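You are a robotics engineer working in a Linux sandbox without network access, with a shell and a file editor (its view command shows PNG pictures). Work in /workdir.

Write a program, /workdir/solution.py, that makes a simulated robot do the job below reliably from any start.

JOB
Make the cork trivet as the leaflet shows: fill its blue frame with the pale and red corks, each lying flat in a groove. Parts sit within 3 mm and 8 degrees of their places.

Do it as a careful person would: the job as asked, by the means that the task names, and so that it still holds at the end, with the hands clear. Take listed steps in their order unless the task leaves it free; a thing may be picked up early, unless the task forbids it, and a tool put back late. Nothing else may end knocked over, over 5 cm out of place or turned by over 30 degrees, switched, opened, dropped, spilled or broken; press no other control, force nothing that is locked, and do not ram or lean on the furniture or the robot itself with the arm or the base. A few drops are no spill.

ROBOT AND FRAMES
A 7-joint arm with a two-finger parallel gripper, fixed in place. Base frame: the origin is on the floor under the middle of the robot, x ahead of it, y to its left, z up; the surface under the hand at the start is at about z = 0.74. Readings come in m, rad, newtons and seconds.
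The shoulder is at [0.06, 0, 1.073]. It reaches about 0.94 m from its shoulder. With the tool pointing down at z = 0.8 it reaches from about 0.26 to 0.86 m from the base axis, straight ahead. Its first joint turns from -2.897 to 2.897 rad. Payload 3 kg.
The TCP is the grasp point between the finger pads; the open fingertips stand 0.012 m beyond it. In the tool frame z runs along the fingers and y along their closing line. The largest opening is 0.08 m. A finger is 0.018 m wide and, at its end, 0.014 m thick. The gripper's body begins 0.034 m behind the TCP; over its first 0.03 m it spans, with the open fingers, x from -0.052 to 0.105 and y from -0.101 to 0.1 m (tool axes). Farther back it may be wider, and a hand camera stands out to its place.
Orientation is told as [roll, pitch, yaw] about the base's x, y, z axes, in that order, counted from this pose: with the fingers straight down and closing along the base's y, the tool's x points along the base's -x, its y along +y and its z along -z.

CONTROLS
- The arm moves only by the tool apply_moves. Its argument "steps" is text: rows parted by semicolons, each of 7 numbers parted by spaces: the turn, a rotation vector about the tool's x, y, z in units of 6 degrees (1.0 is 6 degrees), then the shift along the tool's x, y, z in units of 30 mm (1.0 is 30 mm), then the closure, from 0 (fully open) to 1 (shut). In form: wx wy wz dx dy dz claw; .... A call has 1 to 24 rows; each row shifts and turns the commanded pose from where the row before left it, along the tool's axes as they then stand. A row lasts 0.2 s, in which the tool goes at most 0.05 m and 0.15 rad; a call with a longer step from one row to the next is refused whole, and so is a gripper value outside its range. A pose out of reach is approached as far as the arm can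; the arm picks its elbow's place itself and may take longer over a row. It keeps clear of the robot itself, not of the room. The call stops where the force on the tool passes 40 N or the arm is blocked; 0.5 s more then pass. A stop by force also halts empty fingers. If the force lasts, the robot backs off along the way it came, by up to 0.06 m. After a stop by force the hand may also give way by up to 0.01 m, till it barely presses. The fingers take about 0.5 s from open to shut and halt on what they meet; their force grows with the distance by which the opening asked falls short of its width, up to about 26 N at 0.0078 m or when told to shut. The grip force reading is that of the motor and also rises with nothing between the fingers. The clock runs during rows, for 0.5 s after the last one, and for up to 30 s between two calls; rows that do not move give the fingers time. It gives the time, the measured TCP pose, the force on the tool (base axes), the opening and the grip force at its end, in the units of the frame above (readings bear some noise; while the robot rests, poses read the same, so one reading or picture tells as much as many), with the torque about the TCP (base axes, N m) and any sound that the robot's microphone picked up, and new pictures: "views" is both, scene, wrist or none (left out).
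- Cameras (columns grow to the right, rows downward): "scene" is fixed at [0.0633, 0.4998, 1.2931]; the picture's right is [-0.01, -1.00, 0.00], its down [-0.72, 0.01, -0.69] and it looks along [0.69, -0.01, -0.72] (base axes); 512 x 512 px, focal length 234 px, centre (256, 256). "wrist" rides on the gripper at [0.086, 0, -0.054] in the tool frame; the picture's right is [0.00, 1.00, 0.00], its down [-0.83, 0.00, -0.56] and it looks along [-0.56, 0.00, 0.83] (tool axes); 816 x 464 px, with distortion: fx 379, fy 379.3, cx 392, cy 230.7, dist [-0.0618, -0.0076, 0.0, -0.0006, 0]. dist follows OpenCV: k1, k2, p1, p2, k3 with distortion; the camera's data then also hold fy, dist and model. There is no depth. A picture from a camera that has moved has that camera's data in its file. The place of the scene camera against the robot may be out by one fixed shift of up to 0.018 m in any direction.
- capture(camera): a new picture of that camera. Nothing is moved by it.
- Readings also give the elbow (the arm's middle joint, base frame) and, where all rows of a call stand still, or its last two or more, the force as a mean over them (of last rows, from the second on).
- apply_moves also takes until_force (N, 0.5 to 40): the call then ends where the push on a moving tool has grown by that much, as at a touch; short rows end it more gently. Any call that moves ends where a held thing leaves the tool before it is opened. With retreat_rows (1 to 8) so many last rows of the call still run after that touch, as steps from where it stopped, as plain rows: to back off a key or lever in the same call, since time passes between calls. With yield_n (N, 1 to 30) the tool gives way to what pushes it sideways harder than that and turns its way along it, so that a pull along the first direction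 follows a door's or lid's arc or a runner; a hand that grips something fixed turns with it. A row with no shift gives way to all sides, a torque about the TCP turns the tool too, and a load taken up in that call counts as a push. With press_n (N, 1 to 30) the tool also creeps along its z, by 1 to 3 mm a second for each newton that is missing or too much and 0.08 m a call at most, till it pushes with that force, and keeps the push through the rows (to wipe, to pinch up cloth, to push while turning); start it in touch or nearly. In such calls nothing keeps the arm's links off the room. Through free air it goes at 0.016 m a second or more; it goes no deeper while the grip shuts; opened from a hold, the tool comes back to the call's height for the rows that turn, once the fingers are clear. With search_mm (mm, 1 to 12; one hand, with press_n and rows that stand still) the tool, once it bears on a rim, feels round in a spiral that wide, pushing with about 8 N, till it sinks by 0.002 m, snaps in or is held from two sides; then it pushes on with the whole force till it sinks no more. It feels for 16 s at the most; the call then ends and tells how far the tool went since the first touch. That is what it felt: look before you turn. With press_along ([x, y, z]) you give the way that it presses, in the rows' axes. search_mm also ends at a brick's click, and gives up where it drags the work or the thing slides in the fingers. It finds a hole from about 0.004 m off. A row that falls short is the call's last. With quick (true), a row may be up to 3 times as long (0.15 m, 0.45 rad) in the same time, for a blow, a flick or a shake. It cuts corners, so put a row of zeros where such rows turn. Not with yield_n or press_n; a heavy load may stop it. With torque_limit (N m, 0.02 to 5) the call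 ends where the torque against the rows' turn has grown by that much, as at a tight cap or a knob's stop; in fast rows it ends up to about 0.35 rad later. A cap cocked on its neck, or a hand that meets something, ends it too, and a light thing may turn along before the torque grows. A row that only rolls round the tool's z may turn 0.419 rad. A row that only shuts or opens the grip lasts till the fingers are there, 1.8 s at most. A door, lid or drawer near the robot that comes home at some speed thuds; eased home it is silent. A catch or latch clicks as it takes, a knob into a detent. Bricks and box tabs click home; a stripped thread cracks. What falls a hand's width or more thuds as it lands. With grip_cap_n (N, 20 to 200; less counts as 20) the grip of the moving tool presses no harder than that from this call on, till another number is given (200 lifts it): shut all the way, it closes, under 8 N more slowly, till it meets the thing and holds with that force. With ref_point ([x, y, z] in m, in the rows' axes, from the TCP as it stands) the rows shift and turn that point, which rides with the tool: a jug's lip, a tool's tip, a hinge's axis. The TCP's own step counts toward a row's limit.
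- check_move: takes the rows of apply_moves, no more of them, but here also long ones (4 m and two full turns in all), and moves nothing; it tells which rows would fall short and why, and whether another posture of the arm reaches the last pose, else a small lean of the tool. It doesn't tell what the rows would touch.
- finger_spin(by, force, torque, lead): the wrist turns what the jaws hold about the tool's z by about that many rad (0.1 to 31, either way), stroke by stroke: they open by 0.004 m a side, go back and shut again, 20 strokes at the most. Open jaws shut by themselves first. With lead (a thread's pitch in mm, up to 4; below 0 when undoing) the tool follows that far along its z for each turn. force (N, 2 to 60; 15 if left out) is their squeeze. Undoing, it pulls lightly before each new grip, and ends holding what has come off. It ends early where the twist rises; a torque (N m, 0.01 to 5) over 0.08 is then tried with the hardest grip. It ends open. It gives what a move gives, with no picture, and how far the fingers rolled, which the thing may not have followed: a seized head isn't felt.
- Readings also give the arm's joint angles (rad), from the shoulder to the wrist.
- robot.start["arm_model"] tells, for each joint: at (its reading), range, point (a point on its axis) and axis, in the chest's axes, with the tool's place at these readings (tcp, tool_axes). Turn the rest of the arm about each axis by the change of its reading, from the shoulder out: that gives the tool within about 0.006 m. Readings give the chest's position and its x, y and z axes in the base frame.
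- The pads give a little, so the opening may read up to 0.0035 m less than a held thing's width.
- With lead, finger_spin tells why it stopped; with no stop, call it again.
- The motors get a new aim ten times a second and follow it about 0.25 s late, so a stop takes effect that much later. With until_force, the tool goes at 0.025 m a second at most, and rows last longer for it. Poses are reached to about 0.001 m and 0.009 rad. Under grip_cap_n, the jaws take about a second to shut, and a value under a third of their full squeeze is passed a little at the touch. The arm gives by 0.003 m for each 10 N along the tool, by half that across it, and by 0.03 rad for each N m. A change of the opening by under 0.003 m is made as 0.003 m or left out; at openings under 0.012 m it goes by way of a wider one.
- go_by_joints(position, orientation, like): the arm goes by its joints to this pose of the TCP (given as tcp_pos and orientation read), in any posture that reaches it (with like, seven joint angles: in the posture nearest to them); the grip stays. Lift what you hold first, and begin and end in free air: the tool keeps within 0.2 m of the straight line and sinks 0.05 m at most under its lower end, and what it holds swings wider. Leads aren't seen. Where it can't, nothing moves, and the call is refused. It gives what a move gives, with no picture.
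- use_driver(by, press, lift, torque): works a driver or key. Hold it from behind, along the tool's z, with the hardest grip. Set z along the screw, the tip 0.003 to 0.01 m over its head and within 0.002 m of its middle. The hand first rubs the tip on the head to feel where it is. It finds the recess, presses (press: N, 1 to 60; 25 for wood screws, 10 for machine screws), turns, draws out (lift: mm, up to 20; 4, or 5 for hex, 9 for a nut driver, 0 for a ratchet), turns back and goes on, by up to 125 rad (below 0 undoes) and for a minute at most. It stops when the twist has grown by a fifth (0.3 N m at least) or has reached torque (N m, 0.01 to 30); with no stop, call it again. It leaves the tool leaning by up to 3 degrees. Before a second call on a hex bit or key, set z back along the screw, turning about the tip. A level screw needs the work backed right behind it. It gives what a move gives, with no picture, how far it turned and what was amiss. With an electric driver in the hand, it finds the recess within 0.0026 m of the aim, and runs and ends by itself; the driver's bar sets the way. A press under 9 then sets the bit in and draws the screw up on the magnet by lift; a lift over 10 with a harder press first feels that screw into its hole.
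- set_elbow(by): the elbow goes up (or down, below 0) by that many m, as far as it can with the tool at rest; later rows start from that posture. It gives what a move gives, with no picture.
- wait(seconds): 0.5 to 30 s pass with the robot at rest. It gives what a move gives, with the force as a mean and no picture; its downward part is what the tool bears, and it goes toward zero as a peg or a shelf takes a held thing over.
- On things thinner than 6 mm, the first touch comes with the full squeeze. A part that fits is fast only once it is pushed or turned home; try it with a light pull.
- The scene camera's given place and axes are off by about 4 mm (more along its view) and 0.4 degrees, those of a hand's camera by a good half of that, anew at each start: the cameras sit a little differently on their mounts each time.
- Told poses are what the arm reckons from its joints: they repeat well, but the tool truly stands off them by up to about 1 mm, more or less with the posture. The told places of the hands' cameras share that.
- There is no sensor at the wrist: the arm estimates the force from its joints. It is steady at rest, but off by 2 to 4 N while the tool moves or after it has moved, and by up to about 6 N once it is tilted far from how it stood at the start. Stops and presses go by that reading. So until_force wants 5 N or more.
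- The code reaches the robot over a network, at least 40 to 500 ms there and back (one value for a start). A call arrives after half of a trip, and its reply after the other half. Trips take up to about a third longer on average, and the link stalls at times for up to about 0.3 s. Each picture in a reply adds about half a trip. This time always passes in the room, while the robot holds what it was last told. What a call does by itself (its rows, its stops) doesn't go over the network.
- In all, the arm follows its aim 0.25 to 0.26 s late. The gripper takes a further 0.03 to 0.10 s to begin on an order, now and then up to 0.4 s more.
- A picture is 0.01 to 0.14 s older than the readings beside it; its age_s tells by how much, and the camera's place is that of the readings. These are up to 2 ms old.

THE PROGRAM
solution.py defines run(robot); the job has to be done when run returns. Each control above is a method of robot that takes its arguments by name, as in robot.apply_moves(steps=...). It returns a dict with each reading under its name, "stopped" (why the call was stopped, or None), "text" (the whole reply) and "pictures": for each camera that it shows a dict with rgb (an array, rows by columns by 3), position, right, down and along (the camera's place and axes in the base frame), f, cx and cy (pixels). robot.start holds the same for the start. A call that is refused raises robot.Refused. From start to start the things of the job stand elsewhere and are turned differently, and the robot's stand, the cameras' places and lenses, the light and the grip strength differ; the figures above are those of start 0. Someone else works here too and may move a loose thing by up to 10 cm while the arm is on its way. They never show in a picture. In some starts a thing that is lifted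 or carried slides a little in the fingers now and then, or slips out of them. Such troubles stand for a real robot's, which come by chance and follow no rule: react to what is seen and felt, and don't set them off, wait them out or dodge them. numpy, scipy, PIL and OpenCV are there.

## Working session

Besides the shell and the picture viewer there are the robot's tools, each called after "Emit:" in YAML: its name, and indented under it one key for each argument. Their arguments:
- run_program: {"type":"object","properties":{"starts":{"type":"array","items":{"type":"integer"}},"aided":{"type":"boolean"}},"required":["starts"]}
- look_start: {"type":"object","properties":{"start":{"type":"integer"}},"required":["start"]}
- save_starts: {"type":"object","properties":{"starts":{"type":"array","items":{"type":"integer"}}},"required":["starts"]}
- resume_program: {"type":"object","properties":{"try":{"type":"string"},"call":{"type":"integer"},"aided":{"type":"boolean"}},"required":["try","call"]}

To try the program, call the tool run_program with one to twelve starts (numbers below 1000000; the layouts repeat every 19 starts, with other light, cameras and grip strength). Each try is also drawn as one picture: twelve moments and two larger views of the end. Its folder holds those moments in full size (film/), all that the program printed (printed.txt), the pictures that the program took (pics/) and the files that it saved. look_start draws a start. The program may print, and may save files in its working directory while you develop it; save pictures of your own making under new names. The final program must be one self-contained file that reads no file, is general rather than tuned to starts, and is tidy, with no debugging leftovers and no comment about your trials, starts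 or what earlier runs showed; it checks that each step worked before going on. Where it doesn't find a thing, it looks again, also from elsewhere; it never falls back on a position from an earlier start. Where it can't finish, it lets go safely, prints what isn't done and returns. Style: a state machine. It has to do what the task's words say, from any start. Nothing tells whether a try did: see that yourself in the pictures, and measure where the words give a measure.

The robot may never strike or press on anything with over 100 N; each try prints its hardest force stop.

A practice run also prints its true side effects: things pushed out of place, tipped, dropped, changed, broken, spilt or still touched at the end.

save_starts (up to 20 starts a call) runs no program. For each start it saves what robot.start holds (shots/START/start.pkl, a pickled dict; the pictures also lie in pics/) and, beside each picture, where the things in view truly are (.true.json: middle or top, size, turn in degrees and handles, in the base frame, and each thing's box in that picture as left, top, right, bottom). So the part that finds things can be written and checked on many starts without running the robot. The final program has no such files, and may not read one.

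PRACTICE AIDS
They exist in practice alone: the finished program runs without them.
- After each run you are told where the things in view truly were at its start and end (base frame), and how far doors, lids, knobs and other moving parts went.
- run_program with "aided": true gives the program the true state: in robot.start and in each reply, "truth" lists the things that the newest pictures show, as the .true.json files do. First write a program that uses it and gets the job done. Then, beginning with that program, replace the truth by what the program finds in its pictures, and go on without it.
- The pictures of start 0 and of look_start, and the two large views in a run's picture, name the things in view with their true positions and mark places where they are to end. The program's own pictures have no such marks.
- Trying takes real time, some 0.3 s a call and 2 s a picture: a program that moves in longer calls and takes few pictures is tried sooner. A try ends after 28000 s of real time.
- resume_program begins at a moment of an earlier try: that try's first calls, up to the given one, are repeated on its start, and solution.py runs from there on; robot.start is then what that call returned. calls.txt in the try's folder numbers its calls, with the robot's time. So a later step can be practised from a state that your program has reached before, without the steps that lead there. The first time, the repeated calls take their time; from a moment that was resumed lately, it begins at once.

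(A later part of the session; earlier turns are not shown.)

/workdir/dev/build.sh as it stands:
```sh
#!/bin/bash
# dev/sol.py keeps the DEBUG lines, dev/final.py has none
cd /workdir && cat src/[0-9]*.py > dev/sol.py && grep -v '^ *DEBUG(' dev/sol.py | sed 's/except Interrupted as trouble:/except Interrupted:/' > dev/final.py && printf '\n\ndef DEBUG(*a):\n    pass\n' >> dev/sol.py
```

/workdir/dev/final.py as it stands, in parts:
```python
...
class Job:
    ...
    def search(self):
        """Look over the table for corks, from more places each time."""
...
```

View /workdir/my/a.png

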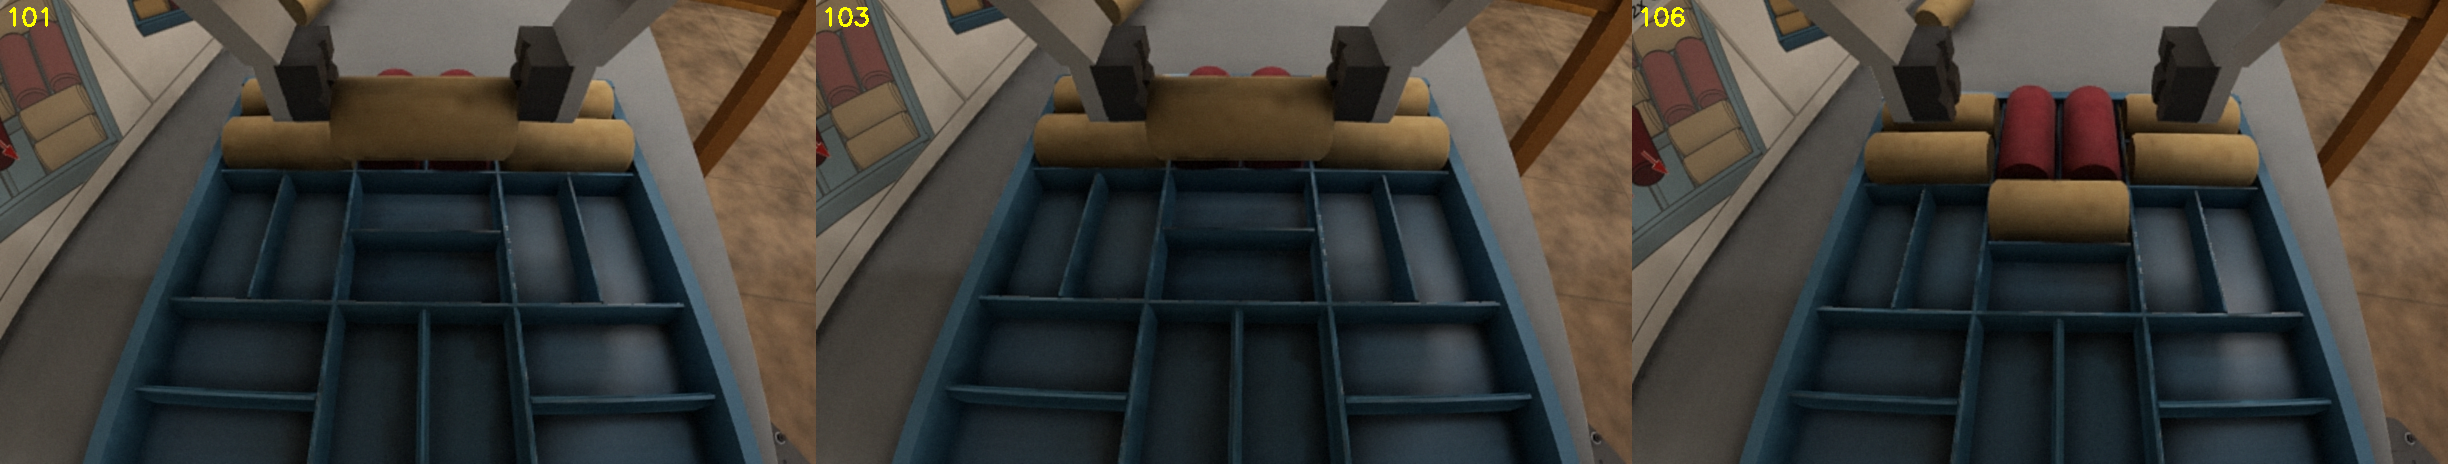

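```bash
cd /workdir; cat src/35_camera.py src/40_room.py; sed -n 110,213p src/50_corks.py; cat src/55_block.py
```

```text
# --------------------------------------------------------------------------- the hand camera

def box_corners(low, high):
    return np.array(list(itertools.product(*zip(low, high))))


def finger_boxes(gap):
    """Fingertips and finger shanks as (low, high) corners in tool axes."""
    boxes = []
    for side in (-1, 1):
        for half_width, inner, outer, low, high in ((0.009, 0.0, 0.0145, -0.006, TIP_BEYOND_TCP),
                                                    (0.0105, 0.004, 0.020, -0.018, -0.006),
                                                    (0.0105, 0.004, 0.027, -0.036, -0.018)):
            near, far = sorted((side * (gap / 2 + inner), side * (gap / 2 + outer)))
            boxes.append(((-half_width, near, low), (half_width, far, high)))
    return boxes


class HandCamera:
    """The hand camera's true mount and colour cast, measured on the frame and the table."""

    def __init__(self, reply):
        told = View(reply["pictures"]["wrist"])
        tcp, axes = measured_pose(reply)
        self.offset = (told.origin - tcp) @ axes
        self.axes = Rotation.from_matrix(told.axes @ axes).as_matrix()
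        self.correction = np.zeros(6)
        self.white = np.ones(3)

    def place(self, view, reply, correction):
        tcp, axes = measured_pose(reply)
        view.origin = tcp + axes @ (self.offset + correction[:3])
        view.axes = Rotation.from_rotvec(correction[3:]).as_matrix() @ self.axes @ axes.T
        return view

    def view(self, reply):
        view = self.place(View(reply["pictures"]["wrist"], self.white), reply, self.correction)
        tcp, axes = measured_pose(reply)
        for low, high in finger_boxes(reply["finger_gap"]):
            view.hide(box_corners(np.subtract(low, 0.001), np.add(high, 0.001)) @ axes.T + tcp)
        return view

    def balance(self, reply, frame):
        """Take the table round the frame for neutral grey."""
        view = self.view(reply)
        grid = grid_on_plane(frame.centre, frame.yaw, 0.13, 0.13, 0.003)
        colours, in_sight = view.plan(grid)
        colours = colours[in_sight & (frame.distance(grid) > 0.012)] * self.white
        shares = colours / np.maximum(colours.mean(1, keepdims=True), 1)
        keep = np.ones(len(shares), bool)
        for width in (0.15, 0.08, 0.04):
            white = np.median(shares[keep], 0)
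            keep = abs(shares - white).max(1) < width
        self.white = white

    def calibrate(self, replies, frame):
        """Fit the mount and the empty frame to views from several sides.

        Returns the frame and the worst view's median error in pixels.
        """
        views = [self.view(reply) for reply in replies]
        for stage, reach in enumerate((16, 6, 3, 2)):
            if stage == 2:
                frame = turn_to_weave(views, frame)
            marks = [outline_marks(view, frame, reach) for view in views]
            if stage >= 2:
                marks = [[np.concatenate(pair) for pair in zip(found, divider_marks(view, frame, reach))]
                         for view, found in zip(views, marks)]

            def view_errors(values):
                return [mark_errors(self.place(view, reply, values[:6]), frame.shifted(values[6:]), found)
                        for view, reply, found in zip(views, replies, marks)]

            def errors(values):
                return np.concatenate([*view_errors(values), values[:3] / 0.003, values[3:6] / 0.006])

            values = least_squares(errors, [*self.correction, 0, 0, 0], loss="soft_l1" if stage < 2 else "cauchy",
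                                   f_scale=0.7, x_scale=0.001).x
            worst = max(np.median(abs(e)) if len(e) > 60 else np.inf for e in view_errors(values))
            self.correction, frame = values[:6], frame.shifted(values[6:])
        return frame, worst


# ------------------------------------------------------------------ the leaflet and the table

@dataclass
class Leaflet:
    """The leaning sheet behind the frame: middle of its foot, the level way into it, and its lean."""
    foot: np.ndarray
    yaw: float
    lean: float

    def axes(self):
        """Columns: along the foot to the left, up the sheet, and into it."""
        back = heading(self.yaw)
        return np.column_stack([heading(self.yaw + np.pi / 2), UP * np.cos(self.lean) + back * np.sin(self.lean),
                                back * np.cos(self.lean) - UP * np.sin(self.lean)])

    def points(self, left, up):
        return self.foot + left[None, :, None] * self.axes()[:, 0] + up[:, None, None] * self.axes()[:, 1]

    def solid(self):
        """Points on the sheet and down the sides of the stand behind it."""
        sheet = self.points(np.linspace(-0.5, 0.5, 43) * LEAFLET_WIDTH, np.linspace(0, LEAFLET_HEIGHT, 31))
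        sides = sheet[:, [0, -1]].reshape(-1, 3)
        stand = [at_height(p, h) for p in sides for h in np.arange(0, p[2] - TABLE_Z, 0.02)]
        return np.concatenate([sheet.reshape(-1, 3), stand])

    def hide_in(self, view):
        left, up = np.linspace(-0.5, 0.5, 9) * (LEAFLET_WIDTH + 0.006), np.linspace(0.004, LEAFLET_HEIGHT + 0.01, 7)
        sheet = self.points(left, up)
        for row, column in itertools.product(range(len(up) - 1), range(len(left) - 1)):
            view.hide(sheet[row:row + 2, column:column + 2].reshape(-1, 3))


def matched_points(first, second):
    """Places of the marks that two views share."""
    found = []
    for view in (first, second):
        grey = view.rgb.mean(2)
        grey = np.clip(grey * 220 / np.percentile(grey, 98), 0, 255).astype(np.uint8)
        found.append(cv2.SIFT_create(contrastThreshold=0.02).detectAndCompute(grey, 1 - view.hidden))
    if min(len(marks) for marks, _ in found) < 10:
        return np.zeros((0, 3))
    pairs = [a for a, b in cv2.BFMatcher().knnMatch(found[0][1], found[1][1], k=2) if a.distance < 0.8 * b.distance]
    if not pairs:
        return np.zeros((0, 3))
    rays = first.rays([found[0][0][pair.queryIdx].pt for pair in pairs])
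    others = second.rays([found[1][0][pair.trainIdx].pt for pair in pairs])
    base, across = second.origin - first.origin, np.cross(rays, others)
    sine = np.maximum(np.linalg.norm(across, axis=1), 1e-6)
    depth = (np.cross(base, others) * across).sum(1) / sine ** 2
    good = (abs(across @ base) / sine < 0.003) & (sine > 0.12) & (depth > 0.1) & (depth < 0.8)
    return (first.origin + rays * depth[:, None])[good]


def find_leaflet(views, frame):
    """The sheet's plane from its print as seen from several places, then its side edges; or None."""
    points = np.concatenate([matched_points(a, b) for a, b in itertools.combinations(views, 2)])
    points = points[(points[:, 2] > TABLE_Z + 0.025) & (frame.distance(points) < 0.35)]
    if len(points) < 25:
        return None
    triples = points[np.random.default_rng(0).integers(len(points), size=(600, 3))]
    normals = unit(np.cross(triples[:, 1] - triples[:, 0], triples[:, 2] - triples[:, 0]) + 1e-12)
    near = abs(points @ normals.T - (triples[:, 0] * normals).sum(1)) < 0.004
    on_sheet = near[:, np.argmax(near.sum(0) * (abs(normals[:, 2]) < 0.7))]
    for _ in range(4):
        middle = points[on_sheet].mean(0)
        normal = np.linalg.svd(points[on_sheet] - middle, full_matrices=False)[2][2]
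        on_sheet = abs((points - middle) @ normal) < 0.004
        if on_sheet.sum() < 20:
            return None
    normal *= np.sign(normal @ (middle - frame.centre))
    back = heading(yaw_of(normal))
    leaflet = Leaflet(frame.centre + back * ((middle - frame.centre) @ normal) / (back @ normal),
                      yaw_of(normal), float(np.arcsin(-normal[2])))

    step, band = 0.002, 3
    left = np.arange(-0.36, 0.36, step)
    edge, count = np.zeros(len(left)), np.zeros(len(left))
    for view in views:
        colours, in_sight = view.plan(leaflet.points(left, np.arange(0.008, 0.09, 0.004)))
        logs = np.log(cv2.blur(colours, (band, 1)).mean(2) + 4)
        seen = np.roll(in_sight, band, 1) & np.roll(in_sight, -band, 1)
        edge += (np.clip(np.roll(logs, -band + 1, 1) - np.roll(logs, band - 1, 1), -0.3, 0.3) * seen).sum(0)
        count += seen.sum(0)
    edge /= np.maximum(count, 20)
    width = round(LEAFLET_WIDTH / step)
    contrast = gaussian_filter1d(edge[:-width] - edge[width:], 1)
    if contrast.max() < 0.12:
        return None
    return replace(leaflet, foot=leaflet.foot + leaflet.axes()[:, 0] * (left[np.argmax(contrast)] + LEAFLET_WIDTH / 2))


@dataclass
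class Table:
    """The table top as a rectangle: a point on it, the way to the wall, and its extents from that point."""
    origin: np.ndarray
    yaw: float
    low: np.ndarray
    high: np.ndarray

    def to_local(self, points):
        """Coordinates towards the wall and to the left."""
        return ((points - self.origin) @ about_z(self.yaw))[..., :2]

    def to_world(self, back, left, height=0.0):
        return self.origin + about_z(self.yaw) @ [back, left, height]

    def inside(self, points):
        """Distance to the nearest edge, below zero off the table."""
        local = self.to_local(points)
        return np.minimum(local - self.low, self.high - local).min(-1)


def find_table(views, frame, leaflet):
    """The rectangle of grey that the frame stands on, or None."""
    step = 0.004
    grid = grid_on_plane(frame.centre, leaflet.yaw, 0.4, 0.75, step)
    votes = np.zeros(grid.shape[:2])
    for view in views:
        colours, in_sight = view.plan(grid)
        votes += np.where(looks_grey(cv2.blur(colours, (3, 3))), 1.0, -1.0) * in_sight / np.linalg.norm(grid - view.origin, axis=2) ** 2
    votes = np.sign(votes)
    votes[frame.distance(grid) < 0.01] = 1

    def best_span(coordinate, weights):
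        """The stretch of a coordinate through zero in which grey outweighs the rest the most."""
        edges = np.arange(-0.9, 0.9, step)
        totals = np.concatenate([[0], np.cumsum(np.histogram(coordinate, edges, weights=weights)[0])])
        half = len(edges) // 2
        low, high = np.argmin(totals[:half]), half + np.argmax(totals[half:])
        return totals[high] - totals[low], edges[low], edges[high]

    options = []
    for yaw in leaflet.yaw + np.radians(np.arange(-15, 15.1, 0.5)):
        local = (grid - frame.centre) @ about_z(yaw)
        near = abs(local[..., 1]) < 0.42
        options.append((*best_span(local[near, 0], votes[near]), yaw))
    _, front, wall, yaw = max(options)
    local = (grid - frame.centre) @ about_z(yaw)
    strip = (local[..., 0] > front) & (local[..., 0] < wall)
    _, right, left = best_span(local[strip, 1], votes[strip] - 0.2)
    if wall - front < 2 * FRAME_HALF + 0.05 or left - right < LEAFLET_WIDTH:
        return None
    return Table(frame.centre, yaw, np.array([front, right]), np.array([wall, left]))


        amounts = amounts + change
        cork = Cork(guess.colour, guess.centre + amounts[:len(shifts)] @ shifts,
                    Rotation.from_rotvec(amounts[len(shifts):] @ turns).apply(guess.axis))


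LEVEL_SHIFTS = np.array([[0.01, 0, 0], [0, 0.01, 0]])
MOST_IN_A_PATCH = 6


def cork_pixels(view, cork):
    """The part of the picture that a cork covers."""
    cover = np.zeros(view.hidden.shape, np.uint8)
    pixels = view.project(cork.hull())
    if pixels.min() > -1e3:
        cv2.fillConvexPoly(cover, cv2.convexHull(np.rint(pixels * 8).astype(np.int32)), 1, shift=3)
    return cover.astype(bool)


def colour_mask(view, colour):
    return looks(colour, cv2.GaussianBlur(view.rgb, (0, 0), 0.8)) & (view.hidden == 0)


def mask_at(mask, pixels):
    index = np.clip(np.rint(pixels), 0, np.array(mask.shape[::-1]) - 1).astype(int)
    return mask[index[..., 1], index[..., 0]]


def cover_share(view, cork, coloured, least_seen=0.7):
    """The share of a cork's place in the picture that shows its colour; None if too little is in sight."""
    rim = cork.silhouette(view.origin)[0] - cork.centre
    pixels = view.project(cork.centre + np.concatenate([0.85 * rim, 0.5 * rim]))
    seen = view.shows(pixels)
    return float(mask_at(coloured, pixels)[seen].mean()) if seen.mean() > least_seen else None


def refit_cork(view, cork, shifts, turns):
    """Fit a cork that may have slid in those ways, from several first guesses; None if it is not there."""
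    guesses = [cork] + [replace(cork, centre=cork.centre + way * shift) for shift in shifts for way in (-2, 2)]
    guesses += [replace(cork, axis=Rotation.from_rotvec(way * turn).apply(cork.axis)) for turn in turns for way in (-2.5, 2.5)]
    fits = [fit_cork([view], guess, shifts, turns, (10, 6, 3, 2)) for guess in guesses]
    fits.append(fit_cork([view], cork, shifts, turns, (4, 3, 2)))
    coloured, options = colour_mask(view, cork.colour), []
    for fitted, agrees, _ in fits:
        oddness = (np.sum(((fitted.centre - cork.centre) @ np.linalg.pinv(shifts)) ** 2)
                   + np.sum((np.cross(cork.axis, fitted.axis) @ np.linalg.pinv(turns)) ** 2))
        if oddness < 25 and (cover_share(view, fitted, coloured, 0.2) or 0.0) > 0.8:
            options.append((agrees - 0.03 * oddness, fitted))
    return max(options, key=lambda option: option[0])[1] if options else None


def best_cover(view, coloured, unexplained, centres, shapes):
    """Of the corks `shapes`, each tried at all `centres`, those that best explain a coloured patch."""
    options = []
    for shape in shapes:
        rim = shape.silhouette(view.origin, 6)[0] - shape.centre
        margin = 0.002 * unit(rim)
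        places = centres[:, None] + UP * (shape.centre[2] - centres[0, 2])
        inner, outer = view.project(places + np.concatenate([rim - margin, rim / 2])), view.project(places + rim + margin)
        fill = np.where(view.shows(inner), 1.5 * mask_at(coloured, inner) + 0.5 * mask_at(unexplained, inner) - 1, 0.2)
        clear = view.shows(outer) & ~mask_at(unexplained, outer)
        score = fill.mean(1) + 0.6 * clear.mean(1)
        options.append((score.max(), replace(shape, centre=places[np.argmax(score), 0])))
    return [cork for _, cork in sorted(options, key=lambda option: -option[0])]


def find_corks(view, allowed, colours=(PALE, RED)):
    """Corks that lie or stand on the table where `allowed(points)` holds."""
    rows, columns = np.mgrid[0:view.size[1]:2, 0:view.size[0]:2]
    found = []
    for colour in colours:
        coloured = colour_mask(view, colour)
        spots = np.column_stack([columns[coloured[::2, ::2]], rows[coloured[::2, ::2]]])
        if not len(spots):
            continue
        rays = view.rays(spots)
        places = view.origin + rays * ((TABLE_Z + CORK_RADIUS - view.origin[2]) / np.minimum(rays[:, 2], -0.05))[:, None]
        keep = allowed(places) & (rays[:, 2] < -0.3)
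        spots, places = spots[keep], places[keep]
        _, first = np.unique(np.rint(places[:, :2] / 0.003), axis=0, return_index=True)
        spots, places = spots[first], places[first]
        patches = mask_at(cv2.connectedComponents(coloured.astype(np.uint8))[1], spots)
        unexplained = coloured.copy()
        for patch in np.unique(patches):
            left = patches == patch
            for _ in range(MOST_IN_A_PATCH):
                if left.sum() <= 35:
                    break
                centres = places[left][::1 + left.sum() // 500]
                middle = centres.mean(0)
                shapes = [lying_cork(colour, middle, yaw) for yaw in np.radians(np.arange(0, 180, 15))]
                shapes.append(Cork(colour, at_height(middle, CORK_LENGTH / 2), UP))
                fits = [fit_cork([view], guess, LEVEL_SHIFTS, UP * 0.3)
                        for guess in best_cover(view, coloured, unexplained, centres, shapes)[:2]]
                cork, agrees, in_sight = max(fits, key=lambda fit: fit[1])
                cover = cork_pixels(view, cork)
                seen = cover & (view.hidden == 0)
                if agrees < 0.55 or in_sight < 0.5 or not seen.any() or coloured[seen].mean() < 0.8 or unexplained[seen].mean() < 0.5:
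                    break
                found.append(replace(cork, trust=agrees * in_sight / np.linalg.norm(cork.centre - view.origin)))
                unexplained &= cv2.dilate(cover.astype(np.uint8), np.ones((5, 5), np.uint8)) == 0
                left &= mask_at(unexplained, spots)
    return found


# ---------------------------------------------------------------- corks astray on the frame

def fit_seat(views, seated, neighbours):
    """Fit the cork in a groove, trying it flat and propped on a divider at either end.  Returns it and how well it agrees."""
    views = [view.without(other.hull() for other in neighbours
                          if np.linalg.norm(other.centre - view.origin) < np.linalg.norm(seated.centre - view.origin))
             for view in views]
    across = np.cross(UP, seated.axis)
    guesses = [seated] + [Cork(seated.colour, seated.centre + 0.0025 * way + 0.0055 * UP, unit(way + 0.27 * UP))
                          for way in (seated.axis, -seated.axis)]
    fits = [fit_cork(views, guess, [0.002 * seated.axis, 0.001 * across, 0.001 * UP], [0.02 * UP, 0.08 * across],
                     (8, 5, 3, 2), DIVIDER_HEIGHT + 0.0005) for guess in guesses]
    return max(fits, key=lambda fit: fit[1])[:2]


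def shows_empty(views, seated):
    """Whether most of the top of a cork lying there would be where a view shows blue."""
    top = seated.centre + 0.8 * CORK_RADIUS * UP + np.linspace(-0.4, 0.4, 9)[None, :, None] * CORK_LENGTH * seated.axis
    return any((looks(BLUE, colours) & in_sight).mean() > 0.6 for colours, in_sight in (view.plan(top) for view in views))


def unexplained(view, colour, known):
    """The pixels of that colour which none of the known corks accounts for."""
    explained = np.zeros(view.hidden.shape, np.uint8)
    for cork in known:
        if cork.colour == colour:
            explained |= cork_pixels(view, cork)
    return colour_mask(view, colour) & (cv2.dilate(explained, np.ones((5, 5), np.uint8)) == 0)


class Block:
    """The space on and round the frame, cut into small cells that are judged in several views."""
    STEP = 0.002
    LOW, HIGH = np.array([-0.136, -0.136, 0.0]), np.array([0.136, 0.136, 0.064])

    def __init__(self, views, frame, table):
        self.views, self.frame = views, frame
        ticks = [np.arange(low, high + self.STEP / 2, self.STEP) for low, high in zip(self.LOW, self.HIGH)]
        local = np.stack(np.meshgrid(*ticks, indexing="ij"), -1)
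        self.cells = frame.to_world(local)
        self.walls = local[..., 2] <= frame_relief(local[:, :, :1, :2])
        self.pixels = [view.project(self.cells).astype(np.float32) for view in views]
        self.shown = [view.shows(pixels) & (table.inside(view.beyond(self.cells)) > 0.008) for view, pixels in zip(views, self.pixels)]

    def index(self, points):
        return (self.frame.to_local(points) - self.LOW) / self.STEP

    def solid(self, corks):
        solid = self.walls.copy()
        for cork in corks:
            near = tuple(slice(max(int(k) - 14, 0), max(int(k) + 15, 0)) for k in self.index(cork.centre))
            solid[near] |= cork.contains(self.cells[near])
        return solid

    def unshaded(self, view, solid):
        """Which cells nothing solid hides from the camera, worked out layer by layer from the top."""
        x, y, z = self.index(view.origin)
        light = np.ones(solid.shape, np.float32)
        for layer in range(solid.shape[2] - 2, -1, -1):
            spread = (z - layer) / (z - layer - 1)
            rays = np.array([[spread, 0, y * (1 - spread)], [0, spread, x * (1 - spread)]])
            above = light[..., layer + 1] * ~solid[..., layer + 1]
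            light[..., layer] = cv2.warpAffine(above, rays, above.shape, borderValue=1)
        return light > 0.75

    def worth(self, colour, known):
        """For each cell, how much speaks for a further cork of that colour there, or against it."""
        solid = self.solid(known)
        against, support = np.zeros(solid.shape), np.zeros(solid.shape)
        for view, pixels, shown in zip(self.views, self.pixels, self.shown):
            seen = shown & self.unshaded(view, solid)
            may_hide = unexplained(view, RED if colour == PALE else PALE, known)
            against += seen & ~mask_at(colour_mask(view, colour) | may_hide, pixels)
            support += seen & mask_at(unexplained(view, colour, known), pixels)
        return np.where(solid, -2.0, np.where(against > 0, -0.5 - against / 2, support / len(self.views)))

    def further_cork(self, colour, known):
        """The cork of that colour that best explains what the known corks do not, and how well."""
        worth = self.worth(colour, known)
        seeds = self.cells[worth > 0.3]
        if len(seeds) < 60:
            return None, 0.0
        along, radius, angle = (a.ravel() for a in np.meshgrid(np.linspace(-0.47, 0.47, 14) * CORK_LENGTH,
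                                                               np.array([0.45, 0.9]) * CORK_RADIUS, np.arange(9) * 2 * np.pi / 9))
        body = np.column_stack([along, radius * np.cos(angle + 100 * along), radius * np.sin(angle + 100 * along)])
        dice = np.random.default_rng(0)
        trials = np.column_stack([seeds[dice.integers(len(seeds), size=3000)], dice.uniform(0, np.pi, 3000), dice.normal(0, 0.3, 3000)])
        for spread in (1.0, 0.7, 0.45, 0.3, 0.15, 0.08, 0.0):
            axes = Rotation.from_euler("ZY", trials[:, 3:]).as_matrix()
            points = trials[:, None, :3] + body @ axes.transpose(0, 2, 1)
            scores = map_coordinates(worth, np.moveaxis(self.index(points), -1, 0), order=1, cval=-1.0).mean(1)
            order = np.argsort(3 * trials[:, 2] - scores)[:30]
            cork, score = Cork(colour, trials[order[0], :3], axes[order[0], :, 0]), float(scores[order[0]])
            changes = dice.normal(size=(900, 5)) * spread * [0.005, 0.005, 0.004, 0.3, 0.2]
            trials = np.concatenate([trials[order], np.repeat(trials[order], 30, 0) + changes])
        return cork, score
```

```bash
cd /workdir; dev/build.sh; cat > dev/lint.py <<'EOF'
import ast,sys,re,builtins
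src=open('/workdir/dev/final.py').read();t=ast.parse(src)
words=re.findall(r'[A-Za-z_]\w*',src)
from collections import Counter
C=Counter(words)
for n in ast.walk(t):
    if isinstance(n,(ast.FunctionDef,ast.ClassDef)) and C[n.name]<2: print('unused def',n.name)
    if isinstance(n,(ast.Import,ast.ImportFrom)):
        for a in n.names:
            if C[(a.asname or a.name)]<2: print('unused import',a.name)
    if isinstance(n,ast.Attribute) and isinstance(n.ctx,ast.Store) and C[n.attr]<2: print('unused attr',n.attr)
    if isinstance(n,ast.FunctionDef):
        st={m.id for m in ast.walk(n) if isinstance(m,ast.Name) and isinstance(m.ctx,ast.Store)}|{a.arg for a in n.args.args}
        ld={m.id for m in ast.walk(n) if isinstance(m,ast.Name) and isinstance(m.ctx,ast.Load)}
        for x in st-ld-{'_','self'}: print('unused local',n.name,x)
for n in t.body:
    if isinstance(n,ast.Assign):
        for m in ast.walk(n.targets[0]):
            if isinstance(m,ast.Name) and C[m.id]<2: print('unused const',m.id)
defined={m.id for m in ast.walk(t) if isinstance(m,ast.Name) and isinstance(m.ctx,ast.Store)}|{n.name for n in ast.walk(t) if isinstance(n,(ast.FunctionDef,ast.ClassDef))}|{a.arg for n in ast.walk(t) if isinstance(n,ast.arguments) for a in n.args+[x for x in (n.kwarg,n.vararg) if x]}|{(a.asname or a.name) for n in ast.walk(t) if isinstance(n,(ast.Import,ast.ImportFrom)) for a in n.names}|{n.name for n in ast.walk(t) if isinstance(n,ast.ExceptHandler)}|set(dir(builtins))
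print('undefined',{m.id for m in ast.walk(t) if isinstance(m,ast.Name)}-defined)
L=[len(l) for l in src.split('\n')];print(len(L),'lines; >120:',sum(x>120 for x in L),'>132:',sum(x>132 for x in L),'max',max(L))
print([l for l in src.split('\n') if re.search(r'DEBUG|truth|open\(|trial|start \d|TODO',l)])
EOF
python3 dev/lint.py
```

```text
undefined set()
1834 lines; >120: 53 >132: 14 max 140
['        trials = np.column_stack([seeds[dice.integers(len(seeds), size=3000)], dice.uniform(0, np.pi, 3000), dice.normal(0, 0.3, 3000)])', '            axes = Rotation.from_euler("ZY", trials[:, 3:]).as_matrix()', '            points = trials[:, None, :3] + body @ axes.transpose(0, 2, 1)', '            order = np.argsort(3 * trials[:, 2] - scores)[:30]', '            cork, score = Cork(colour, trials[order[0], :3], axes[order[0], :, 0]), float(scores[order[0]])', '            trials = np.concatenate([trials[order], np.repeat(trials[order], 30, 0) + changes])']
```

```bash
cd /workdir; grep -n '.\{121,\}' src/*.py | grep -v "DEBUG(" | cut -c5-
```

```text
10_head.py:57:    return np.array(reply["tcp_pos"], float), Rotation.from_euler("xyz", reply["orientation"]).as_matrix() @ FINGERS_DOWN
30_frame.py:35:    return np.select([rim > FRAME_HALF, rim > FRAME_INNER_HALF, on_divider], [0.0, FRAME_HEIGHT, DIVIDER_HEIGHT], FLOOR_HEIGHT)
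30_frame.py:50:            misfit = abs(sides - 2 * FRAME_HALF).sum() + 0.2 * (1 - cv2.contourArea(cv2.convexHull(outline)) * step ** 2 / sides.prod())
30_frame.py:125:            return np.concatenate([*(mark_errors(view, guess.shifted(values), found) for view, found in zip(views, marks)),
30_frame.py:133:    """Whether a side of the frame's outline has bare table inside it or blue outside it, or most of it is no blue rim."""
30_frame.py:149:        votes = sum(in_sight * (1.0 * looks(BLUE, colours) - looks_grey(colours)) for colours, in_sight in (v.plan(grid) for v in views))
40_room.py:120:        votes += np.where(looks_grey(cv2.blur(colours, (3, 3))), 1.0, -1.0) * in_sight / np.linalg.norm(grid - view.origin, axis=2) ** 2
50_corks.py:32:        cores = [cork.centre + np.linspace(-1, 1, 7)[:, None] * (CORK_LENGTH / 2 - CORK_RADIUS) * cork.axis for cork in (self, other)]
50_corks.py:85:    """Offsets of the edges found along a cork's outline, how each way of moving it changes them, and which were sought."""
50_corks.py:89:    motions = [np.broadcast_to(shift, points.shape) for shift in shifts] + [np.cross(turn, points - cork.centre) for turn in turns]
50_corks.py:90:    slopes = np.column_stack([((view.project(points + 0.01 * motion) - pixels) * normals).sum(1) / 0.01 for motion in motions])
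50_corks.py:103:        offsets, slopes, in_sight = map(np.concatenate, zip(*(cork_marks(view, cork, shifts, turns, reach or 2, above) for view in views)))
50_corks.py:148:    guesses += [replace(cork, axis=Rotation.from_rotvec(way * turn).apply(cork.axis)) for turn in turns for way in (-2.5, 2.5)]
50_corks.py:167:        inner, outer = view.project(places + np.concatenate([rim - margin, rim / 2])), view.project(places + rim + margin)
50_corks.py:185:        places = view.origin + rays * ((TABLE_Z + CORK_RADIUS - view.origin[2]) / np.minimum(rays[:, 2], -0.05))[:, None]
50_corks.py:206:                if agrees < 0.55 or in_sight < 0.5 or not seen.any() or coloured[seen].mean() < 0.8 or unexplained[seen].mean() < 0.5:
55_block.py:4:    """Fit the cork in a groove, trying it flat and propped on a divider at either end.  Returns it and how well it agrees."""
55_block.py:19:    return any((looks(BLUE, colours) & in_sight).mean() > 0.6 for colours, in_sight in (view.plan(top) for view in views))
55_block.py:43:        self.shown = [view.shows(pixels) & (table.inside(view.beyond(self.cells)) > 0.008) for view, pixels in zip(views, self.pixels)]
55_block.py:84:                                                               np.array([0.45, 0.9]) * CORK_RADIUS, np.arange(9) * 2 * np.pi / 9))
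55_block.py:87:        trials = np.column_stack([seeds[dice.integers(len(seeds), size=3000)], dice.uniform(0, np.pi, 3000), dice.normal(0, 0.3, 3000)])
60_arm.py:32:        return [Pose(self.position + shift * k / count, *(self.angles() + turn * k / count)) for k in range(1, count + 1)]
60_arm.py:87:        return min(span - 0.25, self.stretch - span, 0.1 * (twist - self.twist_range[0]), 0.1 * (self.twist_range[1] - twist))
60_arm.py:112:                rows.append(self.row(Rotation.from_matrix(axes.T @ pose.axes()).as_rotvec(), (pose.position - position) @ axes))
70_plan.py:64:        return replace(self, cork=cork, pose=replace(self.pose, yaw=self.pose.yaw + turn).placing(self.held().centre, cork.centre))
70_plan.py:67:        return np.linalg.norm(self.cork.centre - other.cork.centre) < 0.02 and abs(self.pose.angles() - other.pose.angles()).max() < 0.15
70_plan.py:99:            seat.colour == cork.colour and np.linalg.norm(cork.centre - seat.centre) < 0.012 and abs(cork.axis @ seat.axis) > 0.92
70_plan.py:162:            if all(self.arm.spare_reach(pose) > slack and self.room(pose) > margin and self.finger_room(pose, gap, things) > play
70_plan.py:177:        """The free grips by the ends or by the sides; with `leaning`, by the sides with the hand leaning along the cork."""
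70_plan.py:185:                ways = [(BY_ENDS, 0, yaw - np.pi / 2, rise, pitch, abs(pitch)) for pitch in np.radians([0, 12, -12, 22, -22, -32, -42])]
70_plan.py:188:                pose = self.arm.unwound(Pose(cork.centre + offset * cork.axis, *angles).backed(TIP_BEYOND_TCP + GRIP_LEAD[kind]))
70_plan.py:192:                    yield replace(grip, cost=grip.cost + 80 * max(0.0045 - leeway, 0) + 30 * max(0.02 - self.room(pose), 0))
70_plan.py:216:        return [touch.shifted(UP * 0.008).backed(0.035), *(touch.shifted(ahead * way + up * UP) for ahead, up in course)]
70_plan.py:219:        """The stroke with most leeway that brings a cork towards free ground, found by refining random ones; or None."""
70_plan.py:248:            gain = np.linalg.norm(near - cork.centre - 0.02 * way, axis=1).min() + (quarter == 0 and cork.slope() > 0.08)
70_plan.py:253:                start, end = (self.arm.unwound(Pose(touch + along * way, yaw_of(way) + turn * np.pi / 2)) for along in (-0.006, SHOVE))
70_plan.py:254:                if all(self.allows(pose) and self.finger_room(pose, 0.0, things) > 0.0012 for pose in (start.backed(0.04), start, end)):
80_job.py:83:        missing = [f"a {groove.colour} cork of step {groove.step}" for groove in self.scene.grooves if not groove.filled]
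80_job.py:90:        pose = self.arm.unwound(Pose(target, yaw).placing(self.camera.offset, at_height(target, height) - back * heading(yaw)))
80_job.py:139:        for cork in find_corks(view, lambda points: (scene.table.inside(points) > 0) & (scene.frame.distance(points) > 0)):
80_job.py:165:                some_missing = sum(cork.colour == colour for cork in known) < sum(groove.colour == colour for groove in scene.grooves)
80_job.py:201:        return next((grip for grip in sorted(grips, key=cost) if not target or self.scene.ways_to_lay(grip.held(), target)), None)
80_job.py:206:        neighbours = [other for other in scene.loose if any(np.linalg.norm(other.centre - cork.centre) < 0.13 for cork in corks)
80_job.py:234:        spots = sorted((spot for picture in pictures for spot in spot_frames(View(picture), start.position, 0.7)), key=lambda spot: spot[0])
80_job.py:236:        places = [frame.centre for _, frame in spots[:3]] + [at_height(0.55 * heading(home + turn), 0) for turn in (0, 0.6, -0.6)]
80_job.py:275:        leaflet = find_leaflet([self.camera.view(shot) for shot in (*self.shots[:2], right, middle, left)], frame) or self.leaflet
80_job.py:296:        self.groove = next((groove for groove in scene.grooves if not groove.filled and groove not in self.given_up), None)
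80_job.py:310:            self.grip, self.to_groove = self.best_grip((grip for cork in corks for grip in scene.grips(cork)), target), True
80_job.py:396:        cork = refit_cork(self.camera.view(self.arm.reply), expected, (axes * [0.002, 0.001, 0.003]).T, [0.06 * axes[:, 1]])
80_job.py:416:        arm.move([release.shifted(UP * max(hover.position[2] - release.position[2] - 0.004, 0.003)), release], feel=True)
80_job.py:450:            if (all(scene.allows(p, 0.015) and scene.finger_room(p, opening, things) > 0.0025 for p in (pose, pose.backed(HOVER)))
80_job.py:507:        shots = list(self.shots_from(self.viewpoint(scene.frame.centre, scene.table.yaw + turn, 0.20, 0.13) for turn in turns))
80_job.py:509:            shots += self.shots_from(self.viewpoint(scene.frame.centre, scene.table.yaw + turn, 0.25, 0.19) for turn in (-0.7, 0.7))
```

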